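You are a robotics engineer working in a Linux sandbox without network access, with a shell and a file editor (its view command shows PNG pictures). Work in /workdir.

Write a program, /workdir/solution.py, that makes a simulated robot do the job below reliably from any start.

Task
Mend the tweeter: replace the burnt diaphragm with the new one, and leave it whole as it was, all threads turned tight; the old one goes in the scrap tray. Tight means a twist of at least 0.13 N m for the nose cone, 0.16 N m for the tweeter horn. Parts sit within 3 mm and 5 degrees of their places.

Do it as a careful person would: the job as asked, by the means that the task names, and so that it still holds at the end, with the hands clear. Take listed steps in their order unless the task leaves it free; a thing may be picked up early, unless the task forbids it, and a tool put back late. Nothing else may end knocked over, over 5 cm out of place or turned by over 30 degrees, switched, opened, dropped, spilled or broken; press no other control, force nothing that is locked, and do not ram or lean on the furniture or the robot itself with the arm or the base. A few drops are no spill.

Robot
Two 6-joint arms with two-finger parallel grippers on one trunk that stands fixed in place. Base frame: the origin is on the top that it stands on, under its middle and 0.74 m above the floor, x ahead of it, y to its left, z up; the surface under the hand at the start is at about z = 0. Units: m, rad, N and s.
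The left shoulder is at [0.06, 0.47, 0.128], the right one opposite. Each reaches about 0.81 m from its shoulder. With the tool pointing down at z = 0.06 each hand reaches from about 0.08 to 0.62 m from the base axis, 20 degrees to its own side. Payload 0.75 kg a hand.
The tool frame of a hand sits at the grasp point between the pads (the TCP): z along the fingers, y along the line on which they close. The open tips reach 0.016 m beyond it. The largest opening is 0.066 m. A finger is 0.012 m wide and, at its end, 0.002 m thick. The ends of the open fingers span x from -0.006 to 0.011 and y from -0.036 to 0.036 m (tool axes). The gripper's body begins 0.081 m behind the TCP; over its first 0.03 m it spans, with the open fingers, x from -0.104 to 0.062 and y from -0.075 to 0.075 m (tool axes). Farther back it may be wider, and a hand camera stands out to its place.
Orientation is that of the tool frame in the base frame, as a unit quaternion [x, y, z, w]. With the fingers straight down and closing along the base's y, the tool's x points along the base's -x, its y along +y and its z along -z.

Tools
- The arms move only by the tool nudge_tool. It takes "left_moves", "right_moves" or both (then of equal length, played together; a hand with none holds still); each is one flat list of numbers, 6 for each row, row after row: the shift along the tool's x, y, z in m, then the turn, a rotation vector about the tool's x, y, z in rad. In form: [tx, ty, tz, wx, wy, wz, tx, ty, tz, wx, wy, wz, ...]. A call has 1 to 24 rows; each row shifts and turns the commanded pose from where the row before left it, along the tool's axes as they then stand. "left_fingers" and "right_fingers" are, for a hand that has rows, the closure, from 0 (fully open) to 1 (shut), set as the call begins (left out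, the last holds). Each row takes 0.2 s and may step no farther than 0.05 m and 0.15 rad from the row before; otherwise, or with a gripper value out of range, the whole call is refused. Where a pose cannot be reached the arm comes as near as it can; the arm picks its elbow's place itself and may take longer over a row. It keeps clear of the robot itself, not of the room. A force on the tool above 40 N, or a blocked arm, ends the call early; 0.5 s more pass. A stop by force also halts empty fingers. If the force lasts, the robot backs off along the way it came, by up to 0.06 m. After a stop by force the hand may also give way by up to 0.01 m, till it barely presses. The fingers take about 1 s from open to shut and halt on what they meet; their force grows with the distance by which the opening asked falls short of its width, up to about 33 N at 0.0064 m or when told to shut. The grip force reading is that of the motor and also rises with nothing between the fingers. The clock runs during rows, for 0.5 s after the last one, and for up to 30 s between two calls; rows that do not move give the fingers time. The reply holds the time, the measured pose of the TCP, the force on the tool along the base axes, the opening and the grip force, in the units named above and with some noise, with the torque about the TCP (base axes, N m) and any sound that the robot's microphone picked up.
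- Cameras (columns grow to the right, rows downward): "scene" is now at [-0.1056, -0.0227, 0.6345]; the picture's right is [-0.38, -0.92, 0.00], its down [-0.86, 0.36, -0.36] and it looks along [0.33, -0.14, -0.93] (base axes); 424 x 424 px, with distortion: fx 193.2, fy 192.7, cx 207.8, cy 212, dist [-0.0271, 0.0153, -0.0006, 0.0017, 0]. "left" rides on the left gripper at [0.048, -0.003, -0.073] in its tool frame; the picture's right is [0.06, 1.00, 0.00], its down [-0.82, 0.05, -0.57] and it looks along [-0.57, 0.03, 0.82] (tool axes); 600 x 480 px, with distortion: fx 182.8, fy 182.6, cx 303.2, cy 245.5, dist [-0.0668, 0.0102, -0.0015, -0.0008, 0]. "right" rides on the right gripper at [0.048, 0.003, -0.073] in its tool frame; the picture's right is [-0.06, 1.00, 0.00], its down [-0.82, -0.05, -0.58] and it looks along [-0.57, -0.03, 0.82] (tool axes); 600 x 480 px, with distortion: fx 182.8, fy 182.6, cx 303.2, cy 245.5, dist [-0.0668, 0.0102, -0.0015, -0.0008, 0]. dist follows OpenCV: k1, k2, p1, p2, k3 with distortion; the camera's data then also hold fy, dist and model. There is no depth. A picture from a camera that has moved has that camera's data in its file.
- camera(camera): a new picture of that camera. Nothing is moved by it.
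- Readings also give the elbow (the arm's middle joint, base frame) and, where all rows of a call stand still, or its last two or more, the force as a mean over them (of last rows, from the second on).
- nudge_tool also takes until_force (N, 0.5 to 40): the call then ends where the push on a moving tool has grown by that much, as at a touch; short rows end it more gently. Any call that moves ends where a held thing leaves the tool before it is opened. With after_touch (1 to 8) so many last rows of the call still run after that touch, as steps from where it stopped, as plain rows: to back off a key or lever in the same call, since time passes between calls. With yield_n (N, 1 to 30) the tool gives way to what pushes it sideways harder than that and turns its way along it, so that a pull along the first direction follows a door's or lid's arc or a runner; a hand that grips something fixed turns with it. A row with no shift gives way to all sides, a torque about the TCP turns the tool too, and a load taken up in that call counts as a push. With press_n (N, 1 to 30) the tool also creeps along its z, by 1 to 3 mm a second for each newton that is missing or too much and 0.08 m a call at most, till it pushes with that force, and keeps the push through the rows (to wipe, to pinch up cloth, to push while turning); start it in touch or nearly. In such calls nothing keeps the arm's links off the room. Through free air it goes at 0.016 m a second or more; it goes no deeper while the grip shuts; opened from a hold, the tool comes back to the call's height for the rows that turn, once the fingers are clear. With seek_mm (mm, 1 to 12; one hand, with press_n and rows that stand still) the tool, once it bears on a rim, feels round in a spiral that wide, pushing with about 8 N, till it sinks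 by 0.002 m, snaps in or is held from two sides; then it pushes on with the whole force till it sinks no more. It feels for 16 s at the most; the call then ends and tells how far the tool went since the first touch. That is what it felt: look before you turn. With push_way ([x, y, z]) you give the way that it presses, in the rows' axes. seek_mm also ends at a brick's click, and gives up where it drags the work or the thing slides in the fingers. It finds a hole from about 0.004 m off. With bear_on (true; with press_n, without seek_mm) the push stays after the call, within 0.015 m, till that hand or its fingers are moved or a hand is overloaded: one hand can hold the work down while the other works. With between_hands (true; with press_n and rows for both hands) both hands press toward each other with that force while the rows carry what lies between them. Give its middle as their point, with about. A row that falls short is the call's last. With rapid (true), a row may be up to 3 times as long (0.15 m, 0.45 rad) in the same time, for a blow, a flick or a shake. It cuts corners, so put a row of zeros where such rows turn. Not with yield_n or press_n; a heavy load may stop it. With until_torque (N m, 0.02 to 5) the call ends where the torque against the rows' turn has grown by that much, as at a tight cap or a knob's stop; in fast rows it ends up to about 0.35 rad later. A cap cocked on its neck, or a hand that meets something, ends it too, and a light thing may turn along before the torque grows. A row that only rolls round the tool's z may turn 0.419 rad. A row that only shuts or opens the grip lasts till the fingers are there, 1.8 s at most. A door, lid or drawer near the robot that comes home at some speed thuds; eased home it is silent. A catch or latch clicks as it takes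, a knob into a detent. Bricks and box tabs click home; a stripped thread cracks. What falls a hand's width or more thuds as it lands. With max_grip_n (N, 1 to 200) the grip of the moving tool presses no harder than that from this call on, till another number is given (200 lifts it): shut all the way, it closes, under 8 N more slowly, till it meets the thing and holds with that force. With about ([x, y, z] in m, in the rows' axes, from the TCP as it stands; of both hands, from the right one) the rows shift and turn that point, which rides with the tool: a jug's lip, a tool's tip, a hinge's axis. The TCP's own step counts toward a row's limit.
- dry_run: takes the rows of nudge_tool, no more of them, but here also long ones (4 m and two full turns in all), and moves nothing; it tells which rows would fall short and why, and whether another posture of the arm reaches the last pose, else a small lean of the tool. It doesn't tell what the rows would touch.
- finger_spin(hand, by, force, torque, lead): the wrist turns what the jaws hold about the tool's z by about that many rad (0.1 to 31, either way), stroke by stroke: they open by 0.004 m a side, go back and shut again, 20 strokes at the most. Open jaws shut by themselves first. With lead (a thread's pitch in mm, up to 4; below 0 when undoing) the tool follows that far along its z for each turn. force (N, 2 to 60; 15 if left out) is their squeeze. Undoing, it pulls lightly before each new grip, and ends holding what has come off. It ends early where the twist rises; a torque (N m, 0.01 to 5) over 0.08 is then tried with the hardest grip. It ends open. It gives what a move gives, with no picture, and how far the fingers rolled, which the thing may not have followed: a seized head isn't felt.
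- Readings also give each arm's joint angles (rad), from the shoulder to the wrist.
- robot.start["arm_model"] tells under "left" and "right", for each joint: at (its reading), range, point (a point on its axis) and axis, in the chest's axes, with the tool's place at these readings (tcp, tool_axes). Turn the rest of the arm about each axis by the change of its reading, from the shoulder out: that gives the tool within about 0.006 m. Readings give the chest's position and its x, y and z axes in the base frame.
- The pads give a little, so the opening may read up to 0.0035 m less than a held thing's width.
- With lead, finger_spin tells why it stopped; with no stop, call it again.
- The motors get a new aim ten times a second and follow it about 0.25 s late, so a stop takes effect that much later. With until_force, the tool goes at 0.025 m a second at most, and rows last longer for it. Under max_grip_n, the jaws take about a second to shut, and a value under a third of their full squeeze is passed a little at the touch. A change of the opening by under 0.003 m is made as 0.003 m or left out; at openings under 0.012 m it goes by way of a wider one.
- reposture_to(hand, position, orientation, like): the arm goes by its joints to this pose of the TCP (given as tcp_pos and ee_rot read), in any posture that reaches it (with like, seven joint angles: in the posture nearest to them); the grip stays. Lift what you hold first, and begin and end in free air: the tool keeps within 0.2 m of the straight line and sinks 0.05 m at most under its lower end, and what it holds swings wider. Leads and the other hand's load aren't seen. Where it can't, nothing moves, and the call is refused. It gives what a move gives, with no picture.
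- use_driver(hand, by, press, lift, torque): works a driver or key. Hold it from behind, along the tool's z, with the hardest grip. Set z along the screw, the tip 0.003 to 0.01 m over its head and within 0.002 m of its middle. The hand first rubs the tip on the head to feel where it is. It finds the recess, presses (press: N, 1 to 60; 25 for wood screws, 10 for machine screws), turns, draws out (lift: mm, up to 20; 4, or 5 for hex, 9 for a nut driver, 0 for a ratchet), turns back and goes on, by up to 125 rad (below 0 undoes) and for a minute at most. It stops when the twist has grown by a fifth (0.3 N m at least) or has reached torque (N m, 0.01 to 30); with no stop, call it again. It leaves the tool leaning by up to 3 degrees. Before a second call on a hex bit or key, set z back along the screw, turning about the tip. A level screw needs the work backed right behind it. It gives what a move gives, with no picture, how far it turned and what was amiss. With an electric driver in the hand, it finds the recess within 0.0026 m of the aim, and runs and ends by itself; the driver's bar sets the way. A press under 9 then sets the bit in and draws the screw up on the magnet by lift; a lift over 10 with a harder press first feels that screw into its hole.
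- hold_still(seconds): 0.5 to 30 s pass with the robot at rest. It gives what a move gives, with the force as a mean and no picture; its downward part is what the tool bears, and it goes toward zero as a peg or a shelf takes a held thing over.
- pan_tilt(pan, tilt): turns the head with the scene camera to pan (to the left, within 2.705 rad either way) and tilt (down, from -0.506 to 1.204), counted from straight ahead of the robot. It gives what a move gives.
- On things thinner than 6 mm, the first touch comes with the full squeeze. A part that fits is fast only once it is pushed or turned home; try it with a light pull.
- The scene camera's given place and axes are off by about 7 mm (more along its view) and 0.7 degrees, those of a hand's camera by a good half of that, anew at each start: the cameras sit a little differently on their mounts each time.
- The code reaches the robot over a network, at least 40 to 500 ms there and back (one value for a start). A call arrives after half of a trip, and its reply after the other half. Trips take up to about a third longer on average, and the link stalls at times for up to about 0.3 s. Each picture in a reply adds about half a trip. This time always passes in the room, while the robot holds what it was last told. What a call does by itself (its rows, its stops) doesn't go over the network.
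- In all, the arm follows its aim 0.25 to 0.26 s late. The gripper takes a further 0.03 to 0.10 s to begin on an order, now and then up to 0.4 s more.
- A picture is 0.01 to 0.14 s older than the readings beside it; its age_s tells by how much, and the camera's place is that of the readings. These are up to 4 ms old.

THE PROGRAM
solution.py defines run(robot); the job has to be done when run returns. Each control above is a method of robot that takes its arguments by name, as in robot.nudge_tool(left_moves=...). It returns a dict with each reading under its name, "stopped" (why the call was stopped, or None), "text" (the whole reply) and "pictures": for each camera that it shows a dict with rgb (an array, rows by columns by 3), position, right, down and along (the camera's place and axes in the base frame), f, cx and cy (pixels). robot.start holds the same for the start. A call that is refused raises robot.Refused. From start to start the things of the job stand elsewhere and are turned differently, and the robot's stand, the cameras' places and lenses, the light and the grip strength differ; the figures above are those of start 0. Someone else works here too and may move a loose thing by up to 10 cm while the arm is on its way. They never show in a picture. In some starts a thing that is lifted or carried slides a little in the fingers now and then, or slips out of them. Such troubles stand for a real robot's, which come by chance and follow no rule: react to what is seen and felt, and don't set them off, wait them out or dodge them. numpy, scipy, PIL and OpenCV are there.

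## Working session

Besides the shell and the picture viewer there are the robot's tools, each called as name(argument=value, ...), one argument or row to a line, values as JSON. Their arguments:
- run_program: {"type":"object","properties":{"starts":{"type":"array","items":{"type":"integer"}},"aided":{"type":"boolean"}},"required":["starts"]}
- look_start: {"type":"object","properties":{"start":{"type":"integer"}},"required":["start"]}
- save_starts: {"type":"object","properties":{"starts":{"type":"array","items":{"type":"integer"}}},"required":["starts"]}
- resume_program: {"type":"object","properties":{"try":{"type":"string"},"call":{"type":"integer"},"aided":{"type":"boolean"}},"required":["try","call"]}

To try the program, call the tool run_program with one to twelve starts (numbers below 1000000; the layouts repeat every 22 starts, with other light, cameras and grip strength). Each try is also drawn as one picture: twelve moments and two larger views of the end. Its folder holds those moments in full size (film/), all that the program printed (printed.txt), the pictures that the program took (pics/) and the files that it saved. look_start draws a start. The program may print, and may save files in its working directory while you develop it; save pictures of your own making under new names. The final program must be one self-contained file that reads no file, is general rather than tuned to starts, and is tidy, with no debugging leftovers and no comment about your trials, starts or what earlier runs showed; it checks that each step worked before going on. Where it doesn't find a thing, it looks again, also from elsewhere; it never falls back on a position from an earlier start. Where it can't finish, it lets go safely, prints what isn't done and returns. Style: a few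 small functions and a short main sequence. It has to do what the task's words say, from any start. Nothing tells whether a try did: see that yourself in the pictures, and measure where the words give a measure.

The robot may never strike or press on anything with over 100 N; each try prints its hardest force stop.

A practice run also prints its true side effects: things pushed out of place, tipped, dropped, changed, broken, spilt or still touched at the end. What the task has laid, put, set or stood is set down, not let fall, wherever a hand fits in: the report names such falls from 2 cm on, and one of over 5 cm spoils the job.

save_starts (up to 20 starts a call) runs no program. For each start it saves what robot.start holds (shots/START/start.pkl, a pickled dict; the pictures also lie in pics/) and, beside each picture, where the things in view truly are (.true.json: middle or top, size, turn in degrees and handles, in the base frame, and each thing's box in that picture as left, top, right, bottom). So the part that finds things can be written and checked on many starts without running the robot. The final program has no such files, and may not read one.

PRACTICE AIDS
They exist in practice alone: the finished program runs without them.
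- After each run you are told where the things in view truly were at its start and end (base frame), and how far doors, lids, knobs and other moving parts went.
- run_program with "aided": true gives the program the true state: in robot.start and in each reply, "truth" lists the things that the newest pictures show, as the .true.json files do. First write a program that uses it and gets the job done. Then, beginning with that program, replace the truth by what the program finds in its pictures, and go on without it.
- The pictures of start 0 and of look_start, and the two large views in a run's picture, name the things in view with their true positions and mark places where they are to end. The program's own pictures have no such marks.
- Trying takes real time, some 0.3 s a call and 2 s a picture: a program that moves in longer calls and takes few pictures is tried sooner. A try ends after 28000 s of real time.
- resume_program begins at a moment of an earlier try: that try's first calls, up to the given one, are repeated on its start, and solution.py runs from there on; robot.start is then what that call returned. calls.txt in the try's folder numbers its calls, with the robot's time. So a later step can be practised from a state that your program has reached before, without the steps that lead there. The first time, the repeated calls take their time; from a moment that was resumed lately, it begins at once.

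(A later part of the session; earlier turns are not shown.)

```bash
cd /workdir; d=$(ls -d runs/* | tail -1); tail -1 $d/calls.txt; cat $d/log.txt | sed "s/('diaphragm', [^)]*),\? \?//g; s/('rass bush', [^)]*), //; s/  */ /g" | awk 'NR>8' | grep -vE '^#(roll5|roll-?[0-4]|go|play|settle)' | cut -c1-170 | awk '/truth/{gsub(/[\047\[\]]/,"")} {print}' | head -120
```

```text
90 169.7 s camera
LOOK 3 stroke q 0.81 64 err [ 0.7 3.3 -2.7] [-0.28 -1.93 1.05] change [-0.5 1.6 -0.3] [-0.4 -0.57 0.13] at [-0.9 -0.6 81.8]
#swing t27.0 r p [-0.3 1.3 81.9] lag [-0. 0.1 0. ] tilt [ 0.8 -0.5] yaw -82 F [1.3, 1.9, -0.1] Tz 0.02 w 66.1 0.0 
#swing t27.9 r p [ 0. 0.5 82.1] lag [0. 0.6 0.2] tilt [ 1. -0.7] yaw -82 F [0.0, 0.8, -1.5] Tz 0.03 w 66.1 0.1 
#grip t29.5 r p [-0.5 0.7 82.2] lag [-0.5 0.8 0.3] tilt [ 1. -0.7] yaw -82 F [-0.5, -1.8, 1.5] Tz -0.01 w 55.7 13.3 
#roll-5.69 t33.0 r p [-1.3 0.3 83.3] lag [-1.3 0.4 1.4] tilt [ 0.9 -0.9] yaw -117 F [-0.8, -1.6, 1.2] Tz -0.1 w 55.7 13.3 
 truth (er magnet, 0.139, -0.023, 0.037, -78.0, 0), (nose cone, 0.139, -0.023, 0.082, -78.0, 0), (eter horn, 0.139, -0.023, 0.069, -113.0, 0), 
LOOK 4 stroke q 0.83 62 err [ 0.9 4. -3. ] [-0.32 -1.94 1.13] change [ 0.2 0.7 -0.3] [-0.04 -0.01 0.08] at [-0.1 0.2 83.3]
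#grip t39.1 r p [ 0. 1.2 83. ] lag [-0.2 0.6 1.4] tilt [ 0.9 -0.9] yaw -82 F [-0.3, -1.4, -0.1] Tz 0.1 w 55.2 12.9 
#roll-5.68 t43.2 r p [-0.6 1.7 83.8] lag [-0.8 1.1 2.2] tilt [ 1. -0.7] yaw -117 F [-0.3, 2.2, 0.4] Tz -0.09 w 54.9 16.0 
 truth (er magnet, 0.139, -0.023, 0.037, -78.0, 0), (nose cone, 0.139, -0.023, 0.082, -78.0, 0), (eter horn, 0.139, -0.023, 0.07, -149.0, 0), 
LOOK 5 stroke q 0.85 59 err [ 1. 4. -2.6] [-0.36 -1.96 1.15] change [ 0. -0.1 0.4] [-0.04 -0.02 0.02] at [-0.2 0.9 83.7]
#swing t48.5 r p [-0. 2.1 84. ] lag [-0.5 2.5 2. ] tilt [ 1. -0.6] yaw -82 F [0.5, 4.8, 1.1] Tz 0.1 w 66.1 0.1 
#swing t49.3 r p [ 0.5 -0.7 83.9] lag [0. 1.7 1.9] tilt [ 1.2 -1.4] yaw -82 F [0.6, 0.7, -0.6] Tz 0.08 w 66.1 0.1 
#grip t51.0 r p [ 0.1 -0.6 83.9] lag [-0.4 1.8 1.9] tilt [ 1.1 -1.2] yaw -82 F [0.8, 2.9, 0.3] Tz 0.01 w 56.0 13.1 
#roll-5.70 t54.6 r p [-2. -2.2 85. ] lag [-2.5 0.2 3. ] tilt [ 0.9 -1.8] yaw -117 F [-0.8, 1.9, 4.5] Tz -0.13 w 55.7 13.3 
 truth (er magnet, 0.138, -0.025, 0.037, -78.0, 0), (nose cone, 0.138, -0.025, 0.082, -78.0, 0), (eter horn, 0.138, -0.025, 0.071, 176.0, 0), 
LOOK 6 stroke q 0.82 62 err [ 1.4 6. -2.7] [-0.44 -2. 0.68] change [ 0.5 2. -0.1] [-0.08 -0.04 -0.47] at [-0.5 -0.3 84.1]
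#swing t60.8 r p [-0.1 1. 84.1] lag [-1.5 1.1 2.2] tilt [ 1.3 -1.5] yaw -82 F [0.3, 2.8, -0.1] Tz 0.04 w 65.8 0.0 
#swing t61.6 r p [ 0. 0.9 84.1] lag [-1.5 2. 2.2] tilt [ 1.3 -1.5] yaw -82 F [-0.8, 1.7, 0.2] Tz -0.01 w 65.8 0.1 
#grip t63.0 r p [ 0. -0.6 84. ] lag [-1.5 0.5 2.1] tilt [ 1.1 -2. ] yaw -82 F [-2.0, -5.4, 0.1] Tz 0.07 w 54.9 13.2 
#roll-5.68 t66.6 r p [-1.3 0.7 85.5] lag [-2.8 1.8 3.6] tilt [ 1.1 -1.8] yaw -117 F [-0.5, 2.5, 4.2] Tz -0.13 w 54.9 13.3 
 truth (er magnet, 0.138, -0.026, 0.037, -78.0, 0), (nose cone, 0.138, -0.026, 0.082, -78.0, 0), (eter horn, 0.139, -0.024, 0.073, 141.0, 4), 
#glide t67.8 r p [-0.5 0.8 90.7] lag [-2. 1.8 -3.5] tilt [-0. 0.] yaw -117 F [2.5, 8.8, -3.0] Tz -0.08 w 54.9 12.9 
 truth (er magnet, 0.138, -0.026, 0.037, -78.0, 0), (nose cone, 0.138, -0.026, 0.082, -78.0, 0), (eter horn, 0.139, -0.024, 0.078, 142.0, 2), 
#glide t68.9 r p [-0.5 -1.1 96.5] lag [-3.4 -2.4 -8.4] tilt [-0.2 -0.4] yaw -116 F [0.1, -0.2, -6.1] Tz -0.05 w 54.9 12.8 
 truth (er magnet, 0.138, -0.026, 0.037, -78.0, 0), (nose cone, 0.138, -0.026, 0.082, -78.0, 0), (eter horn, 0.139, -0.026, 0.084, 142.0, 3), 
#glide t70.1 r p [ -0.2 0.6 104.4] lag [-3.3 -0.9 -7.5] tilt [-0. 0.2] yaw -116 F [-0.3, 2.6, -4.5] Tz 0.02 w 54.9 13.1 
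 truth (er magnet, 0.138, -0.026, 0.037, -78.0, 0), (nose cone, 0.138, -0.026, 0.082, -78.0, 0), (eter horn, 0.14, -0.024, 0.091, 142.0, 2), 
LOOK 7 up q 0.9 66 err [ 2.3 6.8 -2.4] [-0.41 -1.81 0.41] change [0.9 0.9 0.3] [ 0.04 0.19 -0.27] at [ 0.6 -0. 104.5]
LOOK 8 carry q 0.86 76 err [ 2.3 5.8 -2.2] [-0.07 -1.37 0.25] change [ 0. -1.1 0.2] [ 0.34 0.43 -0.16] at [ 2.7 0. 157.1]
LOOK 9 above q 0 0 err [ 2.3 5.8 -2.2] [-0.07 -1.37 0.25] change [0. 0. 0.] [0. 0. 0.] at [ 174.9 -306.7 45.7]
#glide t84.1 r p [ 177.4 -307.4 38.2] lag [-1.6 1.1 6.8] tilt [-0.8 0.1] yaw 0 F [-10.5, -4.1, 14.2] Tz 0.04 w 54.9 13.1 
 truth (er magnet, 0.138, -0.026, 0.037, -78.0, 0), (nose cone, 0.138, -0.026, 0.082, -78.0, 0), (eter horn, 0.312, -0.336, 0.027, -100.0, 0)
 truth (er magnet, 0.138, -0.026, 0.037, -78.0, 0), (nose cone, 0.138, -0.026, 0.082, -78.0, 0), (eter horn, 0.312, -0.336, 0.027, -100.0, 0)
LOOK 10 parked q 0 0 err [ 2.3 5.8 -2.2] [-0.07 -1.37 0.25] change [0. 0. 0.] [0. 0. 0.] at [ 179.9 -307.7 73.1]
LOOK 11 cone q 0.83 96 err [ 1.4 5.3 -2.3] [ 0.16 -1.61 0.43] change [-1. -0.5 -0.1] [ 0.23 -0.24 0.17] at [ 3. -1.3 120.6]
LOOK 12 cone side q 0.76 33 err [ 1.1 6. -2.6] [ 0.09 -1.55 0.41] change [-0.2 0.7 -0.2] [-0.06 0.05 -0.01] at [-48.3 0.8 97.2]
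LOOK 13 cone q 0.74 70 err [ 1.9 5.4 -3.2] [-0. -0.95 0.69] change [ 0.8 -0.6 -0.6] [-0.1 0.6 0.28] at [ 2. 0.9 83.3]
LOOK 14 stroke q 0.8 70 err [ 1.6 7. -2.6] [-0.35 -1.9 0.5 ] change [-0.3 1.5 0.6] [-0.34 -0.95 -0.19] at [-0.3 -0.1 84.6]
#grip t114.1 r p [-0.1 0.8 84.5] lag [ 0.2 -0.2 0.1] tilt [ 1. -0.6] yaw -83 F [-0.4, 2.4, 1.0] Tz 0.03 w 19.0 22.7 
#roll-5.70 t117.7 r p [-1.1 1. 85.2] lag [-0.8 0. 0.8] tilt [ 0.9 -0.5] yaw -118 F [-1.2, -0.6, -0.3] Tz -0.09 w 19.0 22.9 
 truth (er magnet, 0.138, -0.026, 0.037, -78.0, 0), (nose cone, 0.138, -0.026, 0.083, -112.0, 0), (eter horn, 0.312, -0.336, 0.027, -100.0, 0), 
LOOK 15 stroke q 0.83 66 err [ 1.5 7.1 -2.6] [-0.43 -1.94 0.5 ] change [-0.1 0.1 0. ] [-0.08 -0.05 -0.01] at [ 0.9 -0.5 83.1]
#swing t126.7 r p [ 0.6 0.7 83.2] lag [ 0.8 -0.5 0. ] tilt [ 0.1 -0.1] yaw -82 F [0.2, -0.9, -1.3] Tz 0.03 w 33.9 0.1 
#swing t127.5 r p [ 0.7 1.1 83.2] lag [1.5 0.5 0. ] tilt [0. 0.] yaw -82 F [1.7, 3.2, 0.6] Tz 0.08 w 33.9 0.2 
#grip t128.9 r p [-0.3 1.2 83.2] lag [0.5 0.6 0. ] tilt [-0. 0.1] yaw -82 F [1.1, 6.5, 3.2] Tz 0.01 w 18.2 21.9 
#roll-5.66 t132.4 r p [-1.1 0.4 83.8] lag [-0.3 -0.2 0.6] tilt [-0.2 -0.2] yaw -119 F [-0.3, 2.8, 1.1] Tz -0.05 w 17.9 20.8 
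 truth (er magnet, 0.137, -0.027, 0.037, -77.0, 0), (nose cone, 0.137, -0.027, 0.084, -144.0, 0), (eter horn, 0.312, -0.336, 0.027, -100.0, 0), 
LOOK 16 stroke q 0.82 70 err [ 2.5 8.5 -2.7] [-0.41 -1.96 -0.42] change [ 1. 1.4 -0.1] [ 0.01 -0.02 -0.91] at [ 0.8 0.2 84.3]
#swing t141.3 r p [ 0.6 1.9 84.3] lag [0.7 0.9 0. ] tilt [-0. 0.3] yaw -84 F [0.6, 4.3, 1.5] Tz -0.08 w 33.9 0.1 
#swing t142.1 r p [ 0.5 1.6 84.2] lag [ 1.2 2.5 -0.1] tilt [-0. 0.1] yaw -84 F [1.2, 4.2, 0.4] Tz 0.06 w 33.9 0.0 
#grip t143.4 r p [-0.1 1.4 83.9] lag [ 0.6 2.3 -0.4] tilt [-0.1 0.2] yaw -84 F [2.2, 4.9, 1.0] Tz 0.01 w 18.2 22.6 
#roll-5.68 t147.0 r p [-1.3 -1.6 84.7] lag [-0.6 -0.7 0.4] tilt [-0.4 -0.7] yaw -119 F [0.7, 1.8, 5.2] Tz -0.04 w 17.9 20.8 
 truth (er magnet, 0.137, -0.03, 0.037, -76.0, 0), (nose cone, 0.137, -0.03, 0.085, 175.0, 0), (eter horn, 0.312, -0.336, 0.027, -100.0, 0), 
LOOK 17 stroke q 0.8 71 err [ 3.2 10.6 -2.8] [-0.35 -1.91 -0.85] change [ 0.7 2.1 -0.1] [ 0.07 0.05 -0.44] at [-0.1 -1.1 80.7]
#swing t160.3 r p [-0.1 -0.7 81. ] lag [-0.1 -1.3 0.3] tilt [-0.2 -0.3] yaw -84 F [-2.3, -3.7, -1.6] Tz -0.05 w 33.9 0.0 
#swing t161.1 r p [ 0.7 1.9 82.9] lag [0.5 0.6 2.2] tilt [0.1 0.2] yaw -84 F [-0.3, -2.7, 0.4] Tz 0.04 w 33.9 0.0 
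#grip t162.5 r p [-0.1 2.2 83. ] lag [-0.3 0.9 2.3] tilt [-0.1 0.2] yaw -84 F [-1.6, -4.7, -0.5] Tz 0.02 w 18.2 21.6 
#roll-5.67 t166.1 r p [ 0.5 2.6 83.6] lag [0.3 1.3 2.9] tilt [0. 0.4] yaw -119 F [-0.7, 0.9, 1.2] Tz -0.08 w 17.9 20.4 
 truth (er magnet, 0.137, -0.03, 0.037, -76.0, 0), (nose cone, 0.137, -0.03, 0.085, 132.0, 0), (eter horn, 0.312, -0.336, 0.027, -100.0, 0), 
#glide t167.3 r p [ 0.2 -1.7 84.1] lag [ -0.1 -3.5 -11.2] tilt [-0.1 -0.8] yaw -119 F [0.3, 1.0, -11.7] Tz -0.03 w 17.6 20.4 
 truth (er magnet, 0.137, -0.034, 0.037, -77.0, 0), (nose cone, 0.137, -0.034, 0.086, 132.0, 0), (eter horn, 0.312, -0.336, 0.027, -100.0, 0), 
#glide t168.4 r p [-0. -2.9 84.5] lag [ 0.1 -6.4 -16.8] tilt [ 0. -1.2] yaw -119 F [-0.4, -0.5, -13.7] Tz 0.01 w 17.6 20.7 
 truth (er magnet, 0.137, -0.036, 0.038, -77.0, 0), (nose cone, 0.136, -0.035, 0.086, 132.0, 0), (eter horn, 0.312, -0.336, 0.027, -100.0, 0), 
#glide t169.6 r p [ 0.7 0. 87. ] lag [ 0.3 -6.3 -20.3] tilt [ 0.1 -0.6] yaw -119 F [-0.5, 1.2, -14.3] Tz -0.03 w 17.6 20.7 
 truth (er magnet, 0.137, -0.032, 0.04, -77.0, 0), (nose cone, 0.137, -0.033, 0.089, 132.0, 0), (eter horn, 0.312, -0.336, 0.027, -100.0, 0), 
LOOK 18 up q 0.8 75 err [ 4. 14. -5.7] [-0.9 -1.41 -0.33] change [ 0.8 3.4 -2.9] [-0.55 0.5 0.53] at [ 1.1 2.2 84. ]
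```

```bash
cd /workdir; ls; ls dev runs; wc -l dev/*.py; cat dev/core.py
```

```text
dev
pics
runs
shots
solution.py
start0
dev:
V.pkl
arm.py
core.py
e1.py
e2.py
e3.py
e4.py
lib0.py
mont.py
show.py
t1.py
t2.py
t3.py
t4.py
t5.py
vis0.py

runs:
002_start1
004_start0
005_start0
005_start1
005_start5
006_start1
007_start15
008_start0
008_start15
008_start5
009_start15
  148 dev/arm.py
  134 dev/core.py
   17 dev/e1.py
   12 dev/e2.py
   28 dev/e3.py
   27 dev/e4.py
   38 dev/lib0.py
   15 dev/mont.py
   15 dev/show.py
   13 dev/t1.py
   71 dev/t2.py
   10 dev/t3.py
   53 dev/t4.py
   20 dev/t5.py
   73 dev/vis0.py
  674 total
import numpy as np, cv2
from scipy.spatial.transform import Rotation as Rot

# ---------------------------------------------------------------- geometry
def pose(R, p):
    T = np.eye(4)
    T[:3, :3], T[:3, 3] = R, p
    return T
def inv(T): return pose(T[:3, :3].T, -T[:3, :3].T @ T[:3, 3])
def rot(v): return Rot.from_rotvec(v).as_matrix()
def rotvec(R): return Rot.from_matrix(R).as_rotvec()
def apply(T, P): return np.asarray(P) @ T[:3, :3].T + T[:3, 3]
def moved(T, x): return pose(rot(x[3:6]) @ T[:3, :3], T[:3, 3] + x[:3])
def upright(p, yaw=0.): return pose(rot([0, 0, yaw]), p)
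def down(p, yaw=0.): return pose(rot([0, 0, yaw]) @ np.diag([-1., 1, -1]), p)
def yaw_of(T): return np.arctan2(-T[0, 1], T[1, 1])
def arcs(r, z, n=36):
    a = (np.arange(n * 5) + .5) * 2 * np.pi / (n * 5)
    return np.c_[r * np.cos(a), r * np.sin(a), np.full(n * 5, z)].reshape(n, 5, 3)
def segs(a, b, n):
    t = (np.arange(n * 5) + .5) / (n * 5)
    return (np.array(a) + t[:, None] * (np.array(b) - a)).reshape(n, 5, 3)

class Picture:
    def __init__(s, pic):
        s.pic, s.rgb = pic, pic['rgb']
        s.img = cv2.GaussianBlur(np.sqrt(s.rgb.astype(np.float32) + 4), (0, 0), 0.7)
        s.stated = pose(Rot.from_matrix(np.array([pic['right'], pic['down'], pic['along']]).T).as_matrix(), pic['position'])
        s.cam = s.stated
    def project(s, P, cam=None):
        P, c = apply(inv(s.cam if cam is None else cam), P), s.pic
        z = np.maximum(P[..., 2], 1e-3); x, y = P[..., 0] / z, P[..., 1] / z
        k1, k2, p1, p2, k3 = c['dist']; r = np.minimum(x * x + y * y, 9); k = 1 + k1 * r + k2 * r * r + k3 * r ** 3
        return np.stack([c['f'] * (x * k + 2 * p1 * x * y + p2 * (r + 2 * x * x)) + c['cx'],
                         c['fy'] * (y * k + p1 * (r + 2 * y * y) + 2 * p2 * x * y) + c['cy']], -1)
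    def sample(s, uv, img=None):
        img = s.img if img is None else img
        shape = uv.shape[:-1]; uv = uv.reshape(shape[0], -1, 2).astype(np.float32)
        return cv2.remap(img, uv[..., 0], uv[..., 1], cv2.INTER_CUBIC, borderMode=cv2.BORDER_REPLICATE).reshape(shape + img.shape[2:])
    def edges(s, uv, sign, reach):
        t = uv[:, -1] - uv[:, 0]
        n = np.c_[-t[:, 1], t[:, 0]] / (np.linalg.norm(t, axis=1, keepdims=True) + 1e-9)
        d = np.arange(-reach - 1, reach + 1.01, .5)
        prof = s.sample(uv[:, :, None] + d[:, None] * n[:, None, None]).mean(1)
        g, d = prof[:, 2:] - prof[:, :-2], d[1:-1]
        lum = g.mean(-1); hue = np.linalg.norm(g - lum[..., None], axis=-1)
        e = np.where(sign[:, None] == 0, np.hypot(lum, 1.5 * hue), np.maximum(lum * sign[:, None], 0))
        peak = np.zeros_like(e, bool); peak[:, 1:-1] = (e[:, 1:-1] >= e[:, 2:]) & (e[:, 1:-1] > e[:, :-2])
        i, k = np.arange(len(e)), np.argmax(peak * e * np.exp(-(d / reach) ** 2), 1).clip(1, len(d) - 2)
        a, b, c = e[i, k - 1], e[i, k], e[i, k + 1]
        ok = peak[i, k] & (uv[:, 2] > 3).all(1) & (uv[:, 2] < np.array(s.rgb.shape[1::-1]) - 4).all(1)
        off = np.where(ok, d[k] + .25 * (a - c) / np.minimum(a - 2 * b + c, -1e-6), 0)
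        return uv[:, 2] + off[:, None] * n, n, np.where(ok, b, 0)

def fit(pic, image_of, sign, full, sigma, x=None, reaches=(6, 4, 2, 2)):
    """Fit parameters x so that the pieces image_of(x) lie on edges. Returns x and the share that does."""
    x = np.zeros(len(sigma)) if x is None else np.array(x, float)
    sigma = np.array(sigma)
    for reach in reaches:
        m, n, strength = pic.edges(image_of(x), sign, reach)
        w = np.minimum(strength / full, 1)
        miss = lambda x: ((image_of(x)[:, 2] - m) * n).sum(1)
        r = miss(x)
        J = np.array([(miss(x + d) - r) / 1e-6 for d in np.eye(len(x)) * 1e-6]).T
        for _ in range(4):
            k = w ** 2 / (1 + (r / max(.4, reach / 4)) ** 2) / .4 ** 2
            dx = -np.linalg.solve(J.T @ (J * k[:, None]) + np.diag(sigma ** -2), J.T @ (k * r) + x / sigma ** 2)
            x, r = x + dx, r + J @ dx
    return x, float(np.mean(w * np.exp(-(r / .8) ** 2)))

def finger_edges(width):
    y, z = width / 2, .0155
    near, far, corner = np.array([.0079, y + .0002, z]), np.array([-.0019, y + .0002, z]), np.array([.0079, y + .0016, z])
    back, inner = np.array([.204, .421, -1]), np.array([-.3535, .094, -1])
    e = np.vstack([segs(corner + .03 * back, corner + .0015 * back, 6), segs(.85 * near + .15 * far, .85 * far + .15 * near, 3),
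                   segs(far + .0016 * inner, far + .04 * inner, 8)])
    return np.vstack([e, (e * [1, -1, 1])[:, ::-1]])

def behind_fingers(pic, tool, width, uv):
    mask = np.zeros(pic.rgb.shape[:2], np.uint8)
    for e in np.split(pic.project(apply(tool, finger_edges(width)[:, 2])), 2):
        ends = [e[0] + 8 * (e[0] - e[5])], e, [e[-1] + 8 * (e[-1] - e[9])]
        cv2.fillPoly(mask, [np.vstack(ends).astype(np.int32)], 255)
    return pic.sample(uv[:, None], cv2.dilate(mask, np.ones((11, 11), np.uint8)))[:, 0] > 0

def behind(eye, P, T, r, z0, z1):
    """Which points P a cylinder with pose T hides from the eye."""
    eye, P = apply(inv(T), eye), apply(inv(T), P)
    t = (np.linspace(z0, z1, 12)[:, None] - P[:, 2]) / (eye[2] - P[:, 2])
    q = P[:, :2] + t[..., None] * (eye[:2] - P[:, :2])
    return ((t > .005) & (t < 1) & (np.linalg.norm(q, axis=-1) < r)).any(0)

BOARD = (.08, .0625, .0125)
def tweeter_edges(eye):
    a, b, z = BOARD
    c = [[a, b, z], [-a, b, z], [-a, -b, z], [a, -b, z]]
    E = [segs(c[i - 1], c[i], 12) for i in range(4)] + [arcs(.0426, .034), arcs(.040, .0358)]
    sign = np.concatenate([np.full(len(e), k) for e, k in zip(E, (0, 0, 0, 0, 1, -1))])
    E = np.vstack(E); P = E[:, 2]
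    ok = np.where(sign == 0, ~behind(eye, P, np.eye(4), .046, z, .04), P[:, :2] @ eye[:2] < .05 * .0426)
    return E[ok], sign[ok]

def fit_tweeter(pic, tool, X, W, width, solids, extra=None, sigma=(.002, .012), starts=(np.zeros(6),), reaches=(6, 4, 2, 2)):
    eye = (tool @ X)[:3, 3]
    E, sign = tweeter_edges(apply(inv(W), eye))
    E = apply(W, E)
    ok = ~np.any([behind(eye, E[:, 2], *s) for s in solids] + [np.zeros(len(E), bool)], 0)
    E, sign = E[ok], sign[ok]
    if extra is not None:
        E, sign = np.vstack([E, apply(W, extra)]), np.r_[sign, np.ones(len(extra))]
    pic.cam = tool @ X
    uv = pic.project(E[:, 2])
    ok = ~behind_fingers(pic, tool, width, uv) & (uv > 4).all(1) & (uv < [595, 475]).all(1)
    E, sign = E[ok], sign[ok]
    if len(E) < 12: return tool, 0, E
    x, q = max((fit(pic, lambda x: pic.project(E, moved(tool, x) @ X), sign, np.where(sign == 0, .2, .6), np.repeat(sigma, 3), x, reaches) for x in starts), key=lambda f: f[1])
    pic.cam = moved(tool, x) @ X
    return moved(tool, x), q, E

def fit_mount(pic, X, width):
    E = finger_edges(width)
    tries = [np.r_[a, 0, b, 0, 0, 0] for a in (-.005, 0, .005) for b in (-.005, 0, .005)]
    x, q = max((fit(pic, lambda x: pic.project(E, moved(X, x)), np.ones(len(E)), 1.2, [.008] * 3 + [.006] * 3, x, (12, 6, 3, 2, 2)) for x in tries), key=lambda f: f[1])
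    return x, q

def jacobian(model, angles):
    T, axes, points = np.eye(4), [], []
    for j in (0, 1, 3, 4, 5, 6):
        a, o = T[:3, :3] @ model['axis'][j], apply(T, model['point'][j])
        R = rot(a * (angles[j] - model['at'][j]))
        T = pose(R, o - R @ o) @ T
        axes.append(a); points.append(o)
    return np.hstack([np.cross(axes, apply(T, model['tcp']) - np.array(points)), axes]).T
def gap(A, B): return np.r_[(B - A)[:3, 3], rotvec(B[:3, :3] @ A[:3, :3].T)]
```

```bash
cd /workdir; cat dev/arm.py; cat dev/e4.py; cat dev/show.py dev/mont.py
```

```text
import pickle
LOG = open('log.txt', 'w'); DATA = []
def log(*a):
    print(*[np.round(v, 4) if isinstance(v, (np.ndarray, float)) else v for v in a], file=LOG, flush=True)
class Arm:
    def __init__(s, robot, side):
        s.robot, s.side = robot, side
        s.take(robot.start, True)
        s.error = np.zeros(6)
        s.X = inv(s.read) @ Picture(robot.start['pictures'][side]).stated
    def take(s, r, reset=False):
        s.reply, h = r, s.side
        s.read = pose(Rot.from_quat(r[h + '_ee_rot']).as_matrix(), r[h + '_tcp_pos'])
        s.width, s.force = r[h + '_gripper_width'], np.array(r[h + '_contact_force'])
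        if reset or r['stopped']: s.aim = s.read
        return r
    @property
    def tool(s): return moved(s.read, s.error)
    def note(s, tag):
        r, h = s.reply, s.side
        p = apply(inv(pose(np.eye(3), s.W[:3, 3])), s.tool[:3, 3]) if hasattr(s, 'W') else s.tool[:3, 3]
        log(f"#{s.robot._n if 0 else ''}{tag} t{r['t']} {h[0]} p", np.round(p * 1000, 1), 'lag', np.round((s.read - s.aim)[:3, 3] * 1000, 1), 'tilt', np.round(np.degrees(s.tool[:2, 2]), 1), 'yaw', round(np.degrees(yaw_of(s.tool))), 'F', r[h + '_contact_force'], 'Tz', r[h + '_wrist_torque'][2], 'w', round(s.width * 1000, 1), r[h + '_gripper_force'], r['stopped'] or '')
    def play(s, poses, fingers=None, tag='play', **kw):
        for i in range(0, len(poses), 24):
            rows = []
            for T in poses[i:i + 24]:
                d = inv(s.aim) @ T
                rows += [*d[:3, 3], *rotvec(d[:3, :3])]
                s.aim = T
            kw[s.side + '_moves'] = [float(v) for v in rows]
            if fingers is not None: kw[s.side + '_fingers'] = float(fingers)
            r = s.take(s.robot.nudge_tool(**kw)); s.note(tag)
            if r['stopped']: break
        return r
    def line(s, goal, step=.03):
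        goal = moved(goal, -s.error)
        d = np.r_[(goal - s.aim)[:3, 3], rotvec(goal[:3, :3] @ s.aim[:3, :3].T)]
        n = int(max(1, np.ceil(np.linalg.norm(d[:3]) / step), np.ceil(np.linalg.norm(d[3:]) / .14)))
        return [moved(s.aim, d * i / n) for i in range(1, n + 1)]
    def go(s, goal, step=.03, **kw): return s.play(s.line(goal, step), tag='go', **kw)
    def settle(s, goal, tol=.0007, tries=3, **kw):
        for _ in range(tries):
            poses = s.line(goal)
            for k in range(12):
                a, ph = .006 * (1 - k / 12), k * np.pi / 2
                poses.append(moved(poses[-k - 1], np.r_[a * np.cos(ph), a * np.sin(ph), .7 * a * np.cos(ph + 2.3), 0, 0, 0]))
            s.play(poses + [poses[-13]] * 2, tag='settle', **kw)
            s.aim = s.read
            if np.linalg.norm((s.tool - goal)[:2, 3]) < tol and abs((s.tool - goal)[2, 3]) < 2 * tol: break
    def grip(s, f, **kw): return s.play([s.aim], f, tag='grip', **kw)
    def spin(s, **kw):
        r = s.take(s.robot.finger_spin(hand=s.side, **kw), True); s.note(f'spin{kw}')
        log('   ', {k: v for k, v in r.items() if not k.startswith(('left', 'right', 'chest', 'head', 'truth', 'text', 'pictures'))})
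        s.truth(r)
        return r
    def truth(s, r=None):
        log('    truth', [(t['name'][-9:], t['centre'], t['yaw'], t['tilt']) for t in (r or s.reply).get('truth', []) if t['name'].split()[-1] in ('magnet', 'horn', 'cone', 'bush', 'diaphragm')])
    def picture(s, tag=''):
        r = s.robot.camera(camera=s.side)
        pic = Picture(r['pictures'][s.side])
        s.read = pic.stated @ inv(s.X0) if hasattr(s, 'X0') else s.read
        pic.cam = s.tool @ s.X
        DATA.append(dict(tag=tag, pic=pic.pic, read=s.read, tool=s.tool, X=s.X, width=s.width, truth=r.get('truth'), reply={k: v for k, v in s.reply.items() if k != 'pictures'}, W=getattr(s, 'W', None), side=s.side))
        return pic
    def correct(s, tool):
        s.error = np.r_[(tool - s.read)[:3, 3], rotvec(tool[:3, :3] @ s.read[:3, :3].T)]
    def look(s, solids=(), extra=None, tag='', **kw):
        pic = s.picture(tag)
        tool, q, E = fit_tweeter(pic, s.tool, s.X, s.W, s.width, solids, extra, **kw)
        e0 = s.error
        if q > .4: s.correct(tool)
        DATA[-1].update(tool=s.tool, q=q)
        log('LOOK', len(DATA) - 1, tag, 'q', round(q, 2), len(E), 'err', np.round(s.error[:3] * 1000, 1), np.round(np.degrees(s.error[3:]), 2), 'change', np.round((s.error - e0)[:3] * 1000, 1), np.round(np.degrees((s.error - e0)[3:]), 2), 'at', np.round((s.tool - s.W)[:3, 3] * 1000, 1))
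        return pic
def save(): pickle.dump(DATA, open('data.pkl', 'wb'))
def first_look(A):
    W = A.W; c = W[:3, 3]
    A.go(down(c + [0, 0, .22])); A.play([A.aim] * 2)
    pic = A.picture('mount'); A.X0 = inv(A.read) @ pic.stated
    x, q = fit_mount(pic, A.X0, A.width); A.X = moved(A.X0, x); log('mount', x * 1000, q)
    A.settle(down(c + [0, 0, .165]), tries=1)
    horn = [(W, .0305, .04, .094)]
    starts = [np.r_[a, b, 0, 0, 0, 0] for a in np.arange(-2, 3) * .006 for b in np.arange(-2, 3) * .006]
    A.look(horn, arcs(.0244, .094), sigma=(.02, .1), starts=starts, reaches=(10, 6, 4, 3, 2, 2))
    A.settle(down(c + [0, 0, .13]), tries=1)
    A.look(horn, arcs(.0244, .094))
def setup(robot):
    T = {t['name']: t for t in robot.start['truth']}
    L, A = Arm(robot, 'left'), Arm(robot, 'right')
    A.W = L.W = upright(np.array(T['tweeter magnet']['centre']) * [1, 1, 0], np.radians(T['tweeter magnet']['yaw']))
    return T, L, A
def q6(A): return A.reply[A.side + '_joint angles'][6]
def closure(w): return float(np.clip(1 - w / .066, 0, 1))
def roll(A, by, step=.4, wait=0, **kw):
    n = int(np.ceil(abs(by) / step))
    return A.play([A.aim] * wait + [A.aim @ upright([0, 0, 0], by * i / n) for i in range(1, n + 1)], tag=f'roll{by:.2f}', **kw)
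def shift(A, d, n=1, **kw):
    return A.play([moved(A.aim, np.r_[d, 0, 0, 0] * i / n) for i in range(1, n + 1)], tag=f'shift{d}', **kw)
def undo(A, z, dia, strokes, grip, solids):
    c = A.W[:3, 3]
    roll(A, 2.85 - q6(A), fingers=closure(dia + .014))
    for i in range(strokes):
        A.settle(down(c + [0, 0, z], yaw_of(A.tool)), tol=.001, tries=2)
        A.look(solids, tag='stroke')
        A.grip(1, max_grip_n=grip)
        roll(A, -2.85 - q6(A)); A.truth()
        shift(A, [0, 0, .008], 2); A.truth()
        if i == strokes - 1: break
        shift(A, [0, 0, -.008], 2)
        roll(A, 2.85 - q6(A), wait=3, fingers=closure(dia + .014))
BAND = np.array([.004, .009, .006, .002, .002, 0])
def glide(A, goal, step=.004, **kw):
    J = jacobian(A.robot.start['arm_model'][A.side], A.reply[A.side + '_joint angles'])
    d = gap(A.tool, goal)
    dq, lag = np.linalg.solve(J, d), np.linalg.solve(J, gap(A.read, A.aim))
    want = np.sign(dq) * np.maximum(BAND, lag * np.sign(dq))
    k = np.clip(abs(dq) / .003, 0, 1)
    first = moved(A.read, J @ (k * want + (1 - k) * lag))
    n = int(np.ceil(np.linalg.norm(d[:3]) / step))
    return A.play([moved(first, d * i / n) for i in range(n + 1)], tag='glide', **kw)
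def swing(A, xy, tol=.0004, tries=4, point=np.zeros(3)):
    for _ in range(tries):
        e = xy - apply(A.tool, point)[:2]
        if np.linalg.norm(e) < tol: break
        A.play([moved(A.aim, np.r_[e, 0, e[1] / .2, -e[0] / .2, 0])], tag='swing')
def tz(A, name):
    return [t for t in A.reply['truth'] if t['name'] == name][0]
def strokes(A, z, dia, n, grip, solids, sign=-1):
    c = A.W[:3, 3]
    for i in range(n):
        roll(A, -sign * 2.85 - q6(A), wait=3, fingers=closure(dia + .014))
        if i == 0:
            A.settle(down(c + [0, 0, z], yaw_of(A.tool)), tol=.001, tries=2)
        A.look(solids, tag='stroke')
        swing(A, c[:2], .0006, 2)
        A.grip(1, max_grip_n=grip)
        roll(A, sign * 2.85 - q6(A)); A.truth()
def carry_to(A, spot, z, yaw, top=.15, solids=()):
    A.go(down(np.r_[A.tool[:2, 3], top], yaw_of(A.tool)), .015)
    a = q6(A); roll(A, np.clip(a + (yaw_of(A.tool) - yaw + np.pi) % (2 * np.pi) - np.pi, -2.9, 2.9) - a)
    A.look(solids, tag='carry')
    A.go(down(np.r_[spot, top], yaw))
    A.settle(down(np.r_[spot, z + .012], yaw), tol=.0015, tries=1)
    A.look(solids, tag='above')
    glide(A, down(np.r_[spot, z - .002], yaw)); A.truth()
    A.play([A.aim] * 4, closure(A.width + .016)); A.truth()
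    A.go(down(np.r_[spot, z + .04], yaw), .015); A.look(solids, tag='parked')
    A.go(down(np.r_[spot, top], yaw))
def run(robot):
    T, L, A = setup(robot)
    W = A.W; c = W[:3, 3]
    L.go(down([0.25, 0.33, 0.24]))
    first_look(A)
    horn = [(W, .0305, .04, .099)]
    A.settle(down(c + [0, 0, .082]), tries=1)
    strokes(A, .082, .056, 4, 15, horn)
    for i in range(3): glide(A, down(np.r_[c[:2], A.tool[2, 3] + .007], yaw_of(A.tool))); A.truth()
    A.look(horn, tag='up')
    roll(A, 1.3 - q6(A))
    carry_to(A, [.32, -.33], .082 - .045, 0, .165, horn)
    stack = [(W, .025, .04, .056), (W, .011, .04, .1)]
    A.go(down(c + [0, 0, .165]), fingers=closure(.04))
    A.settle(down(c + [0, 0, .125]), tries=1); A.look(stack, tag='cone')
    A.go(down(c + [-.05, 0, .10])); A.play([A.aim] * 2); A.look(stack, tag='cone side')
    A.go(down(c + [0, 0, .125]))
    A.settle(down(c + [0, 0, .0835]), tries=1); A.look(stack, tag='cone')
    last = 0
    for i in range(9):
        strokes(A, .0835, .02, 1, 25, stack)
        z = tz(A, 'nose cone')['centre'][2]
        if z == last and i > 2: break
        last = z
    for i in range(3): glide(A, down(np.r_[c[:2], A.tool[2, 3] + .006], yaw_of(A.tool))); A.truth()
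    A.look(stack, tag='up')
    save()
import sys, pickle, glob
sys.path.insert(0,'/workdir/dev')
from core import *
from vis0 import draw, mont
# show.py run cols scale crop idx...
run=sys.argv[1]; run=sorted(glob.glob(f'/workdir/runs/{run}*'))[-1]
D=pickle.load(open(run+'/data.pkl','rb')); cols=int(sys.argv[2]); sc=float(sys.argv[3]); x0,y0,x1,y1=map(int,sys.argv[4].split(','))
ims=[]
for k in (map(int,sys.argv[5:]) if len(sys.argv)>5 else range(len(D))):
    d=D[k]; pic=Picture(d['pic']); pic.cam=d['tool']@d['X']
    pts=pic.project(apply(d['W'],tweeter_edges(apply(inv(d['W']),pic.cam[:3,3]))[0][::2,2])) if d.get('W') is not None else []
    im=draw(d['pic'],pts,sc)
    for u in d.get('marks',[]): im=draw(d['pic'],u,sc,(255,0,255),im)
    im=im[int(y0*sc):int(y1*sc),int(x0*sc):int(x1*sc)].copy(); cv2.putText(im,f"{k} {d['tag']}",(3,14),0,.5,(0,255,255),1); ims.append(im)
mont(ims,cols)
import sys, cv2, numpy as np, os
# usage: mont.py out cols scale [crop x0,y0,x1,y1|-] files...
out, cols, sc, crop = sys.argv[1], int(sys.argv[2]), float(sys.argv[3]), sys.argv[4]
ims=[]
for f in sys.argv[5:]:
    im=cv2.imread(f)
    if crop!='-':
        x0,y0,x1,y1=map(int,crop.split(',')); im=im[y0:y1,x0:x1]
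    im=cv2.resize(im,None,fx=sc,fy=sc,interpolation=cv2.INTER_CUBIC if sc>1 else cv2.INTER_AREA)
    cv2.putText(im,os.path.basename(f)[:-4],(3,12),0,0.45,(0,255,255),1)
    ims.append(im)
H=max(i.shape[0] for i in ims); W=max(i.shape[1] for i in ims)
ims=[cv2.copyMakeBorder(i,0,H-i.shape[0],0,W-i.shape[1],0) for i in ims]
while len(ims)%cols: ims.append(ims[0]*0)
cv2.imwrite(out,np.vstack([np.hstack(ims[i:i+cols]) for i in range(0,len(ims),cols)]))
```

```bash
cd /workdir; cat dev/vis0.py | head -40; cat runs/009_start15/calls.txt | cut -c1-150 | tail -40; python3 dev/show.py 009 3 1.4 130,100,480,400 7 8 10 11 12 13 14 16 18
```

```text
import numpy as np, cv2, pickle
from scipy.spatial.transform import Rotation as Rot
from scipy.optimize import least_squares
def pose(R,p):
    T=np.eye(4); T[:3,:3]=R; T[:3,3]=p; return T
def inv(T):
    return pose(T[:3,:3].T,-T[:3,:3].T@T[:3,3])
def twist(x):
    return pose(Rot.from_rotvec(x[3:6]).as_matrix(),x[:3])
def apply(T,P): return P@T[:3,:3].T+T[:3,3]
def campose(pic):
    R=np.array([pic['right'],pic['down'],pic['along']],float).T
    return pose(Rot.from_matrix(R).as_matrix(),pic['position'])
def proj(pic,P):
    z=np.maximum(P[...,2],1e-3); x,y=P[...,0]/z,P[...,1]/z
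    k1,k2,p1,p2,k3=pic['dist']; r=np.minimum(x*x+y*y,9); s=1+k1*r+k2*r*r+k3*r**3
    return np.stack([pic['f']*(x*s+2*p1*x*y+p2*(r+2*x*x))+pic['cx'],pic['fy']*(y*s+p1*(r+2*y*y)+2*p2*x*y)+pic['cy']],-1)
def circle(r,z,n=48,a0=0,a1=2*np.pi):
    a=np.linspace(a0,a1,n,endpoint=False); return np.c_[r*np.cos(a),r*np.sin(a),np.full(n,z)]
def rect(a,b,z,n=12):
    c=np.array([[a,b,z],[-a,b,z],[-a,-b,z],[a,-b,z],[a,b,z]]); t=(np.arange(n)+.5)/n
    return np.vstack([c[i]+t[:,None]*(c[i+1]-c[i]) for i in range(4)])
def toolpose(r,h): return pose(Rot.from_quat(r[h+'_ee_rot']).as_matrix(),r[h+'_tcp_pos'])
def draw(pic,pts,sc=2,col=(0,255,0),im=None,rad=1):
    if im is None: im=cv2.resize(np.ascontiguousarray(pic['rgb'][...,::-1]),None,fx=sc,fy=sc,interpolation=cv2.INTER_CUBIC)
    for u in pts:
        if np.all(np.abs(u)<3000): cv2.circle(im,tuple(int(round(v*16)) for v in (u+.5)*sc-.5),rad*16,col,-1,cv2.LINE_AA,4)
    return im
def mont(ims,cols,out='/workdir/pics/m.png'):
    ims=list(ims)
    while len(ims)%cols: ims.append(ims[0]*0)
    cv2.imwrite(out,np.vstack([np.hstack(ims[i:i+cols]) for i in range(0,len(ims),cols)]))

def prep(pic):
    if 'log' not in pic:
        pic['log']=cv2.GaussianBlur(np.sqrt(pic['rgb'].astype(np.float32)+4),(0,0),0.7)
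    return pic['log']
def sample(img,uv):
    sh=uv.shape[:-1]; uv=uv.reshape(-1,sh[-1],2).astype(np.float32)
    return cv2.remap(img,uv[...,0],uv[...,1],cv2.INTER_CUBIC,borderMode=cv2.BORDER_REPLICATE).reshape(sh+img.shape[2:])
51 96.0 s nudge_tool
52 96.0 s camera
53 97.1 s nudge_tool
54 98.0 s nudge_tool
55 98.1 s camera
56 99.2 s nudge_tool
57 102.9 s nudge_tool
58 103.0 s camera
59 105.4 s nudge_tool
60 109.0 s nudge_tool
61 112.6 s nudge_tool
62 112.7 s camera
63 114.1 s nudge_tool
64 117.7 s nudge_tool
65 122.2 s nudge_tool
66 125.8 s nudge_tool
67 125.9 s camera
68 126.7 s nudge_tool
69 127.5 s nudge_tool
70 128.9 s nudge_tool
71 132.4 s nudge_tool
72 136.8 s nudge_tool
73 140.4 s nudge_tool
74 140.4 s camera
75 141.3 s nudge_tool
76 142.1 s nudge_tool
77 143.4 s nudge_tool
78 147.0 s nudge_tool
79 152.2 s nudge_tool
80 155.8 s nudge_tool
81 159.4 s nudge_tool
82 159.5 s camera
83 160.3 s nudge_tool
84 161.1 s nudge_tool
85 162.5 s nudge_tool
86 166.1 s nudge_tool
87 167.3 s nudge_tool
88 168.4 s nudge_tool
89 169.6 s nudge_tool
90 169.7 s camera
```

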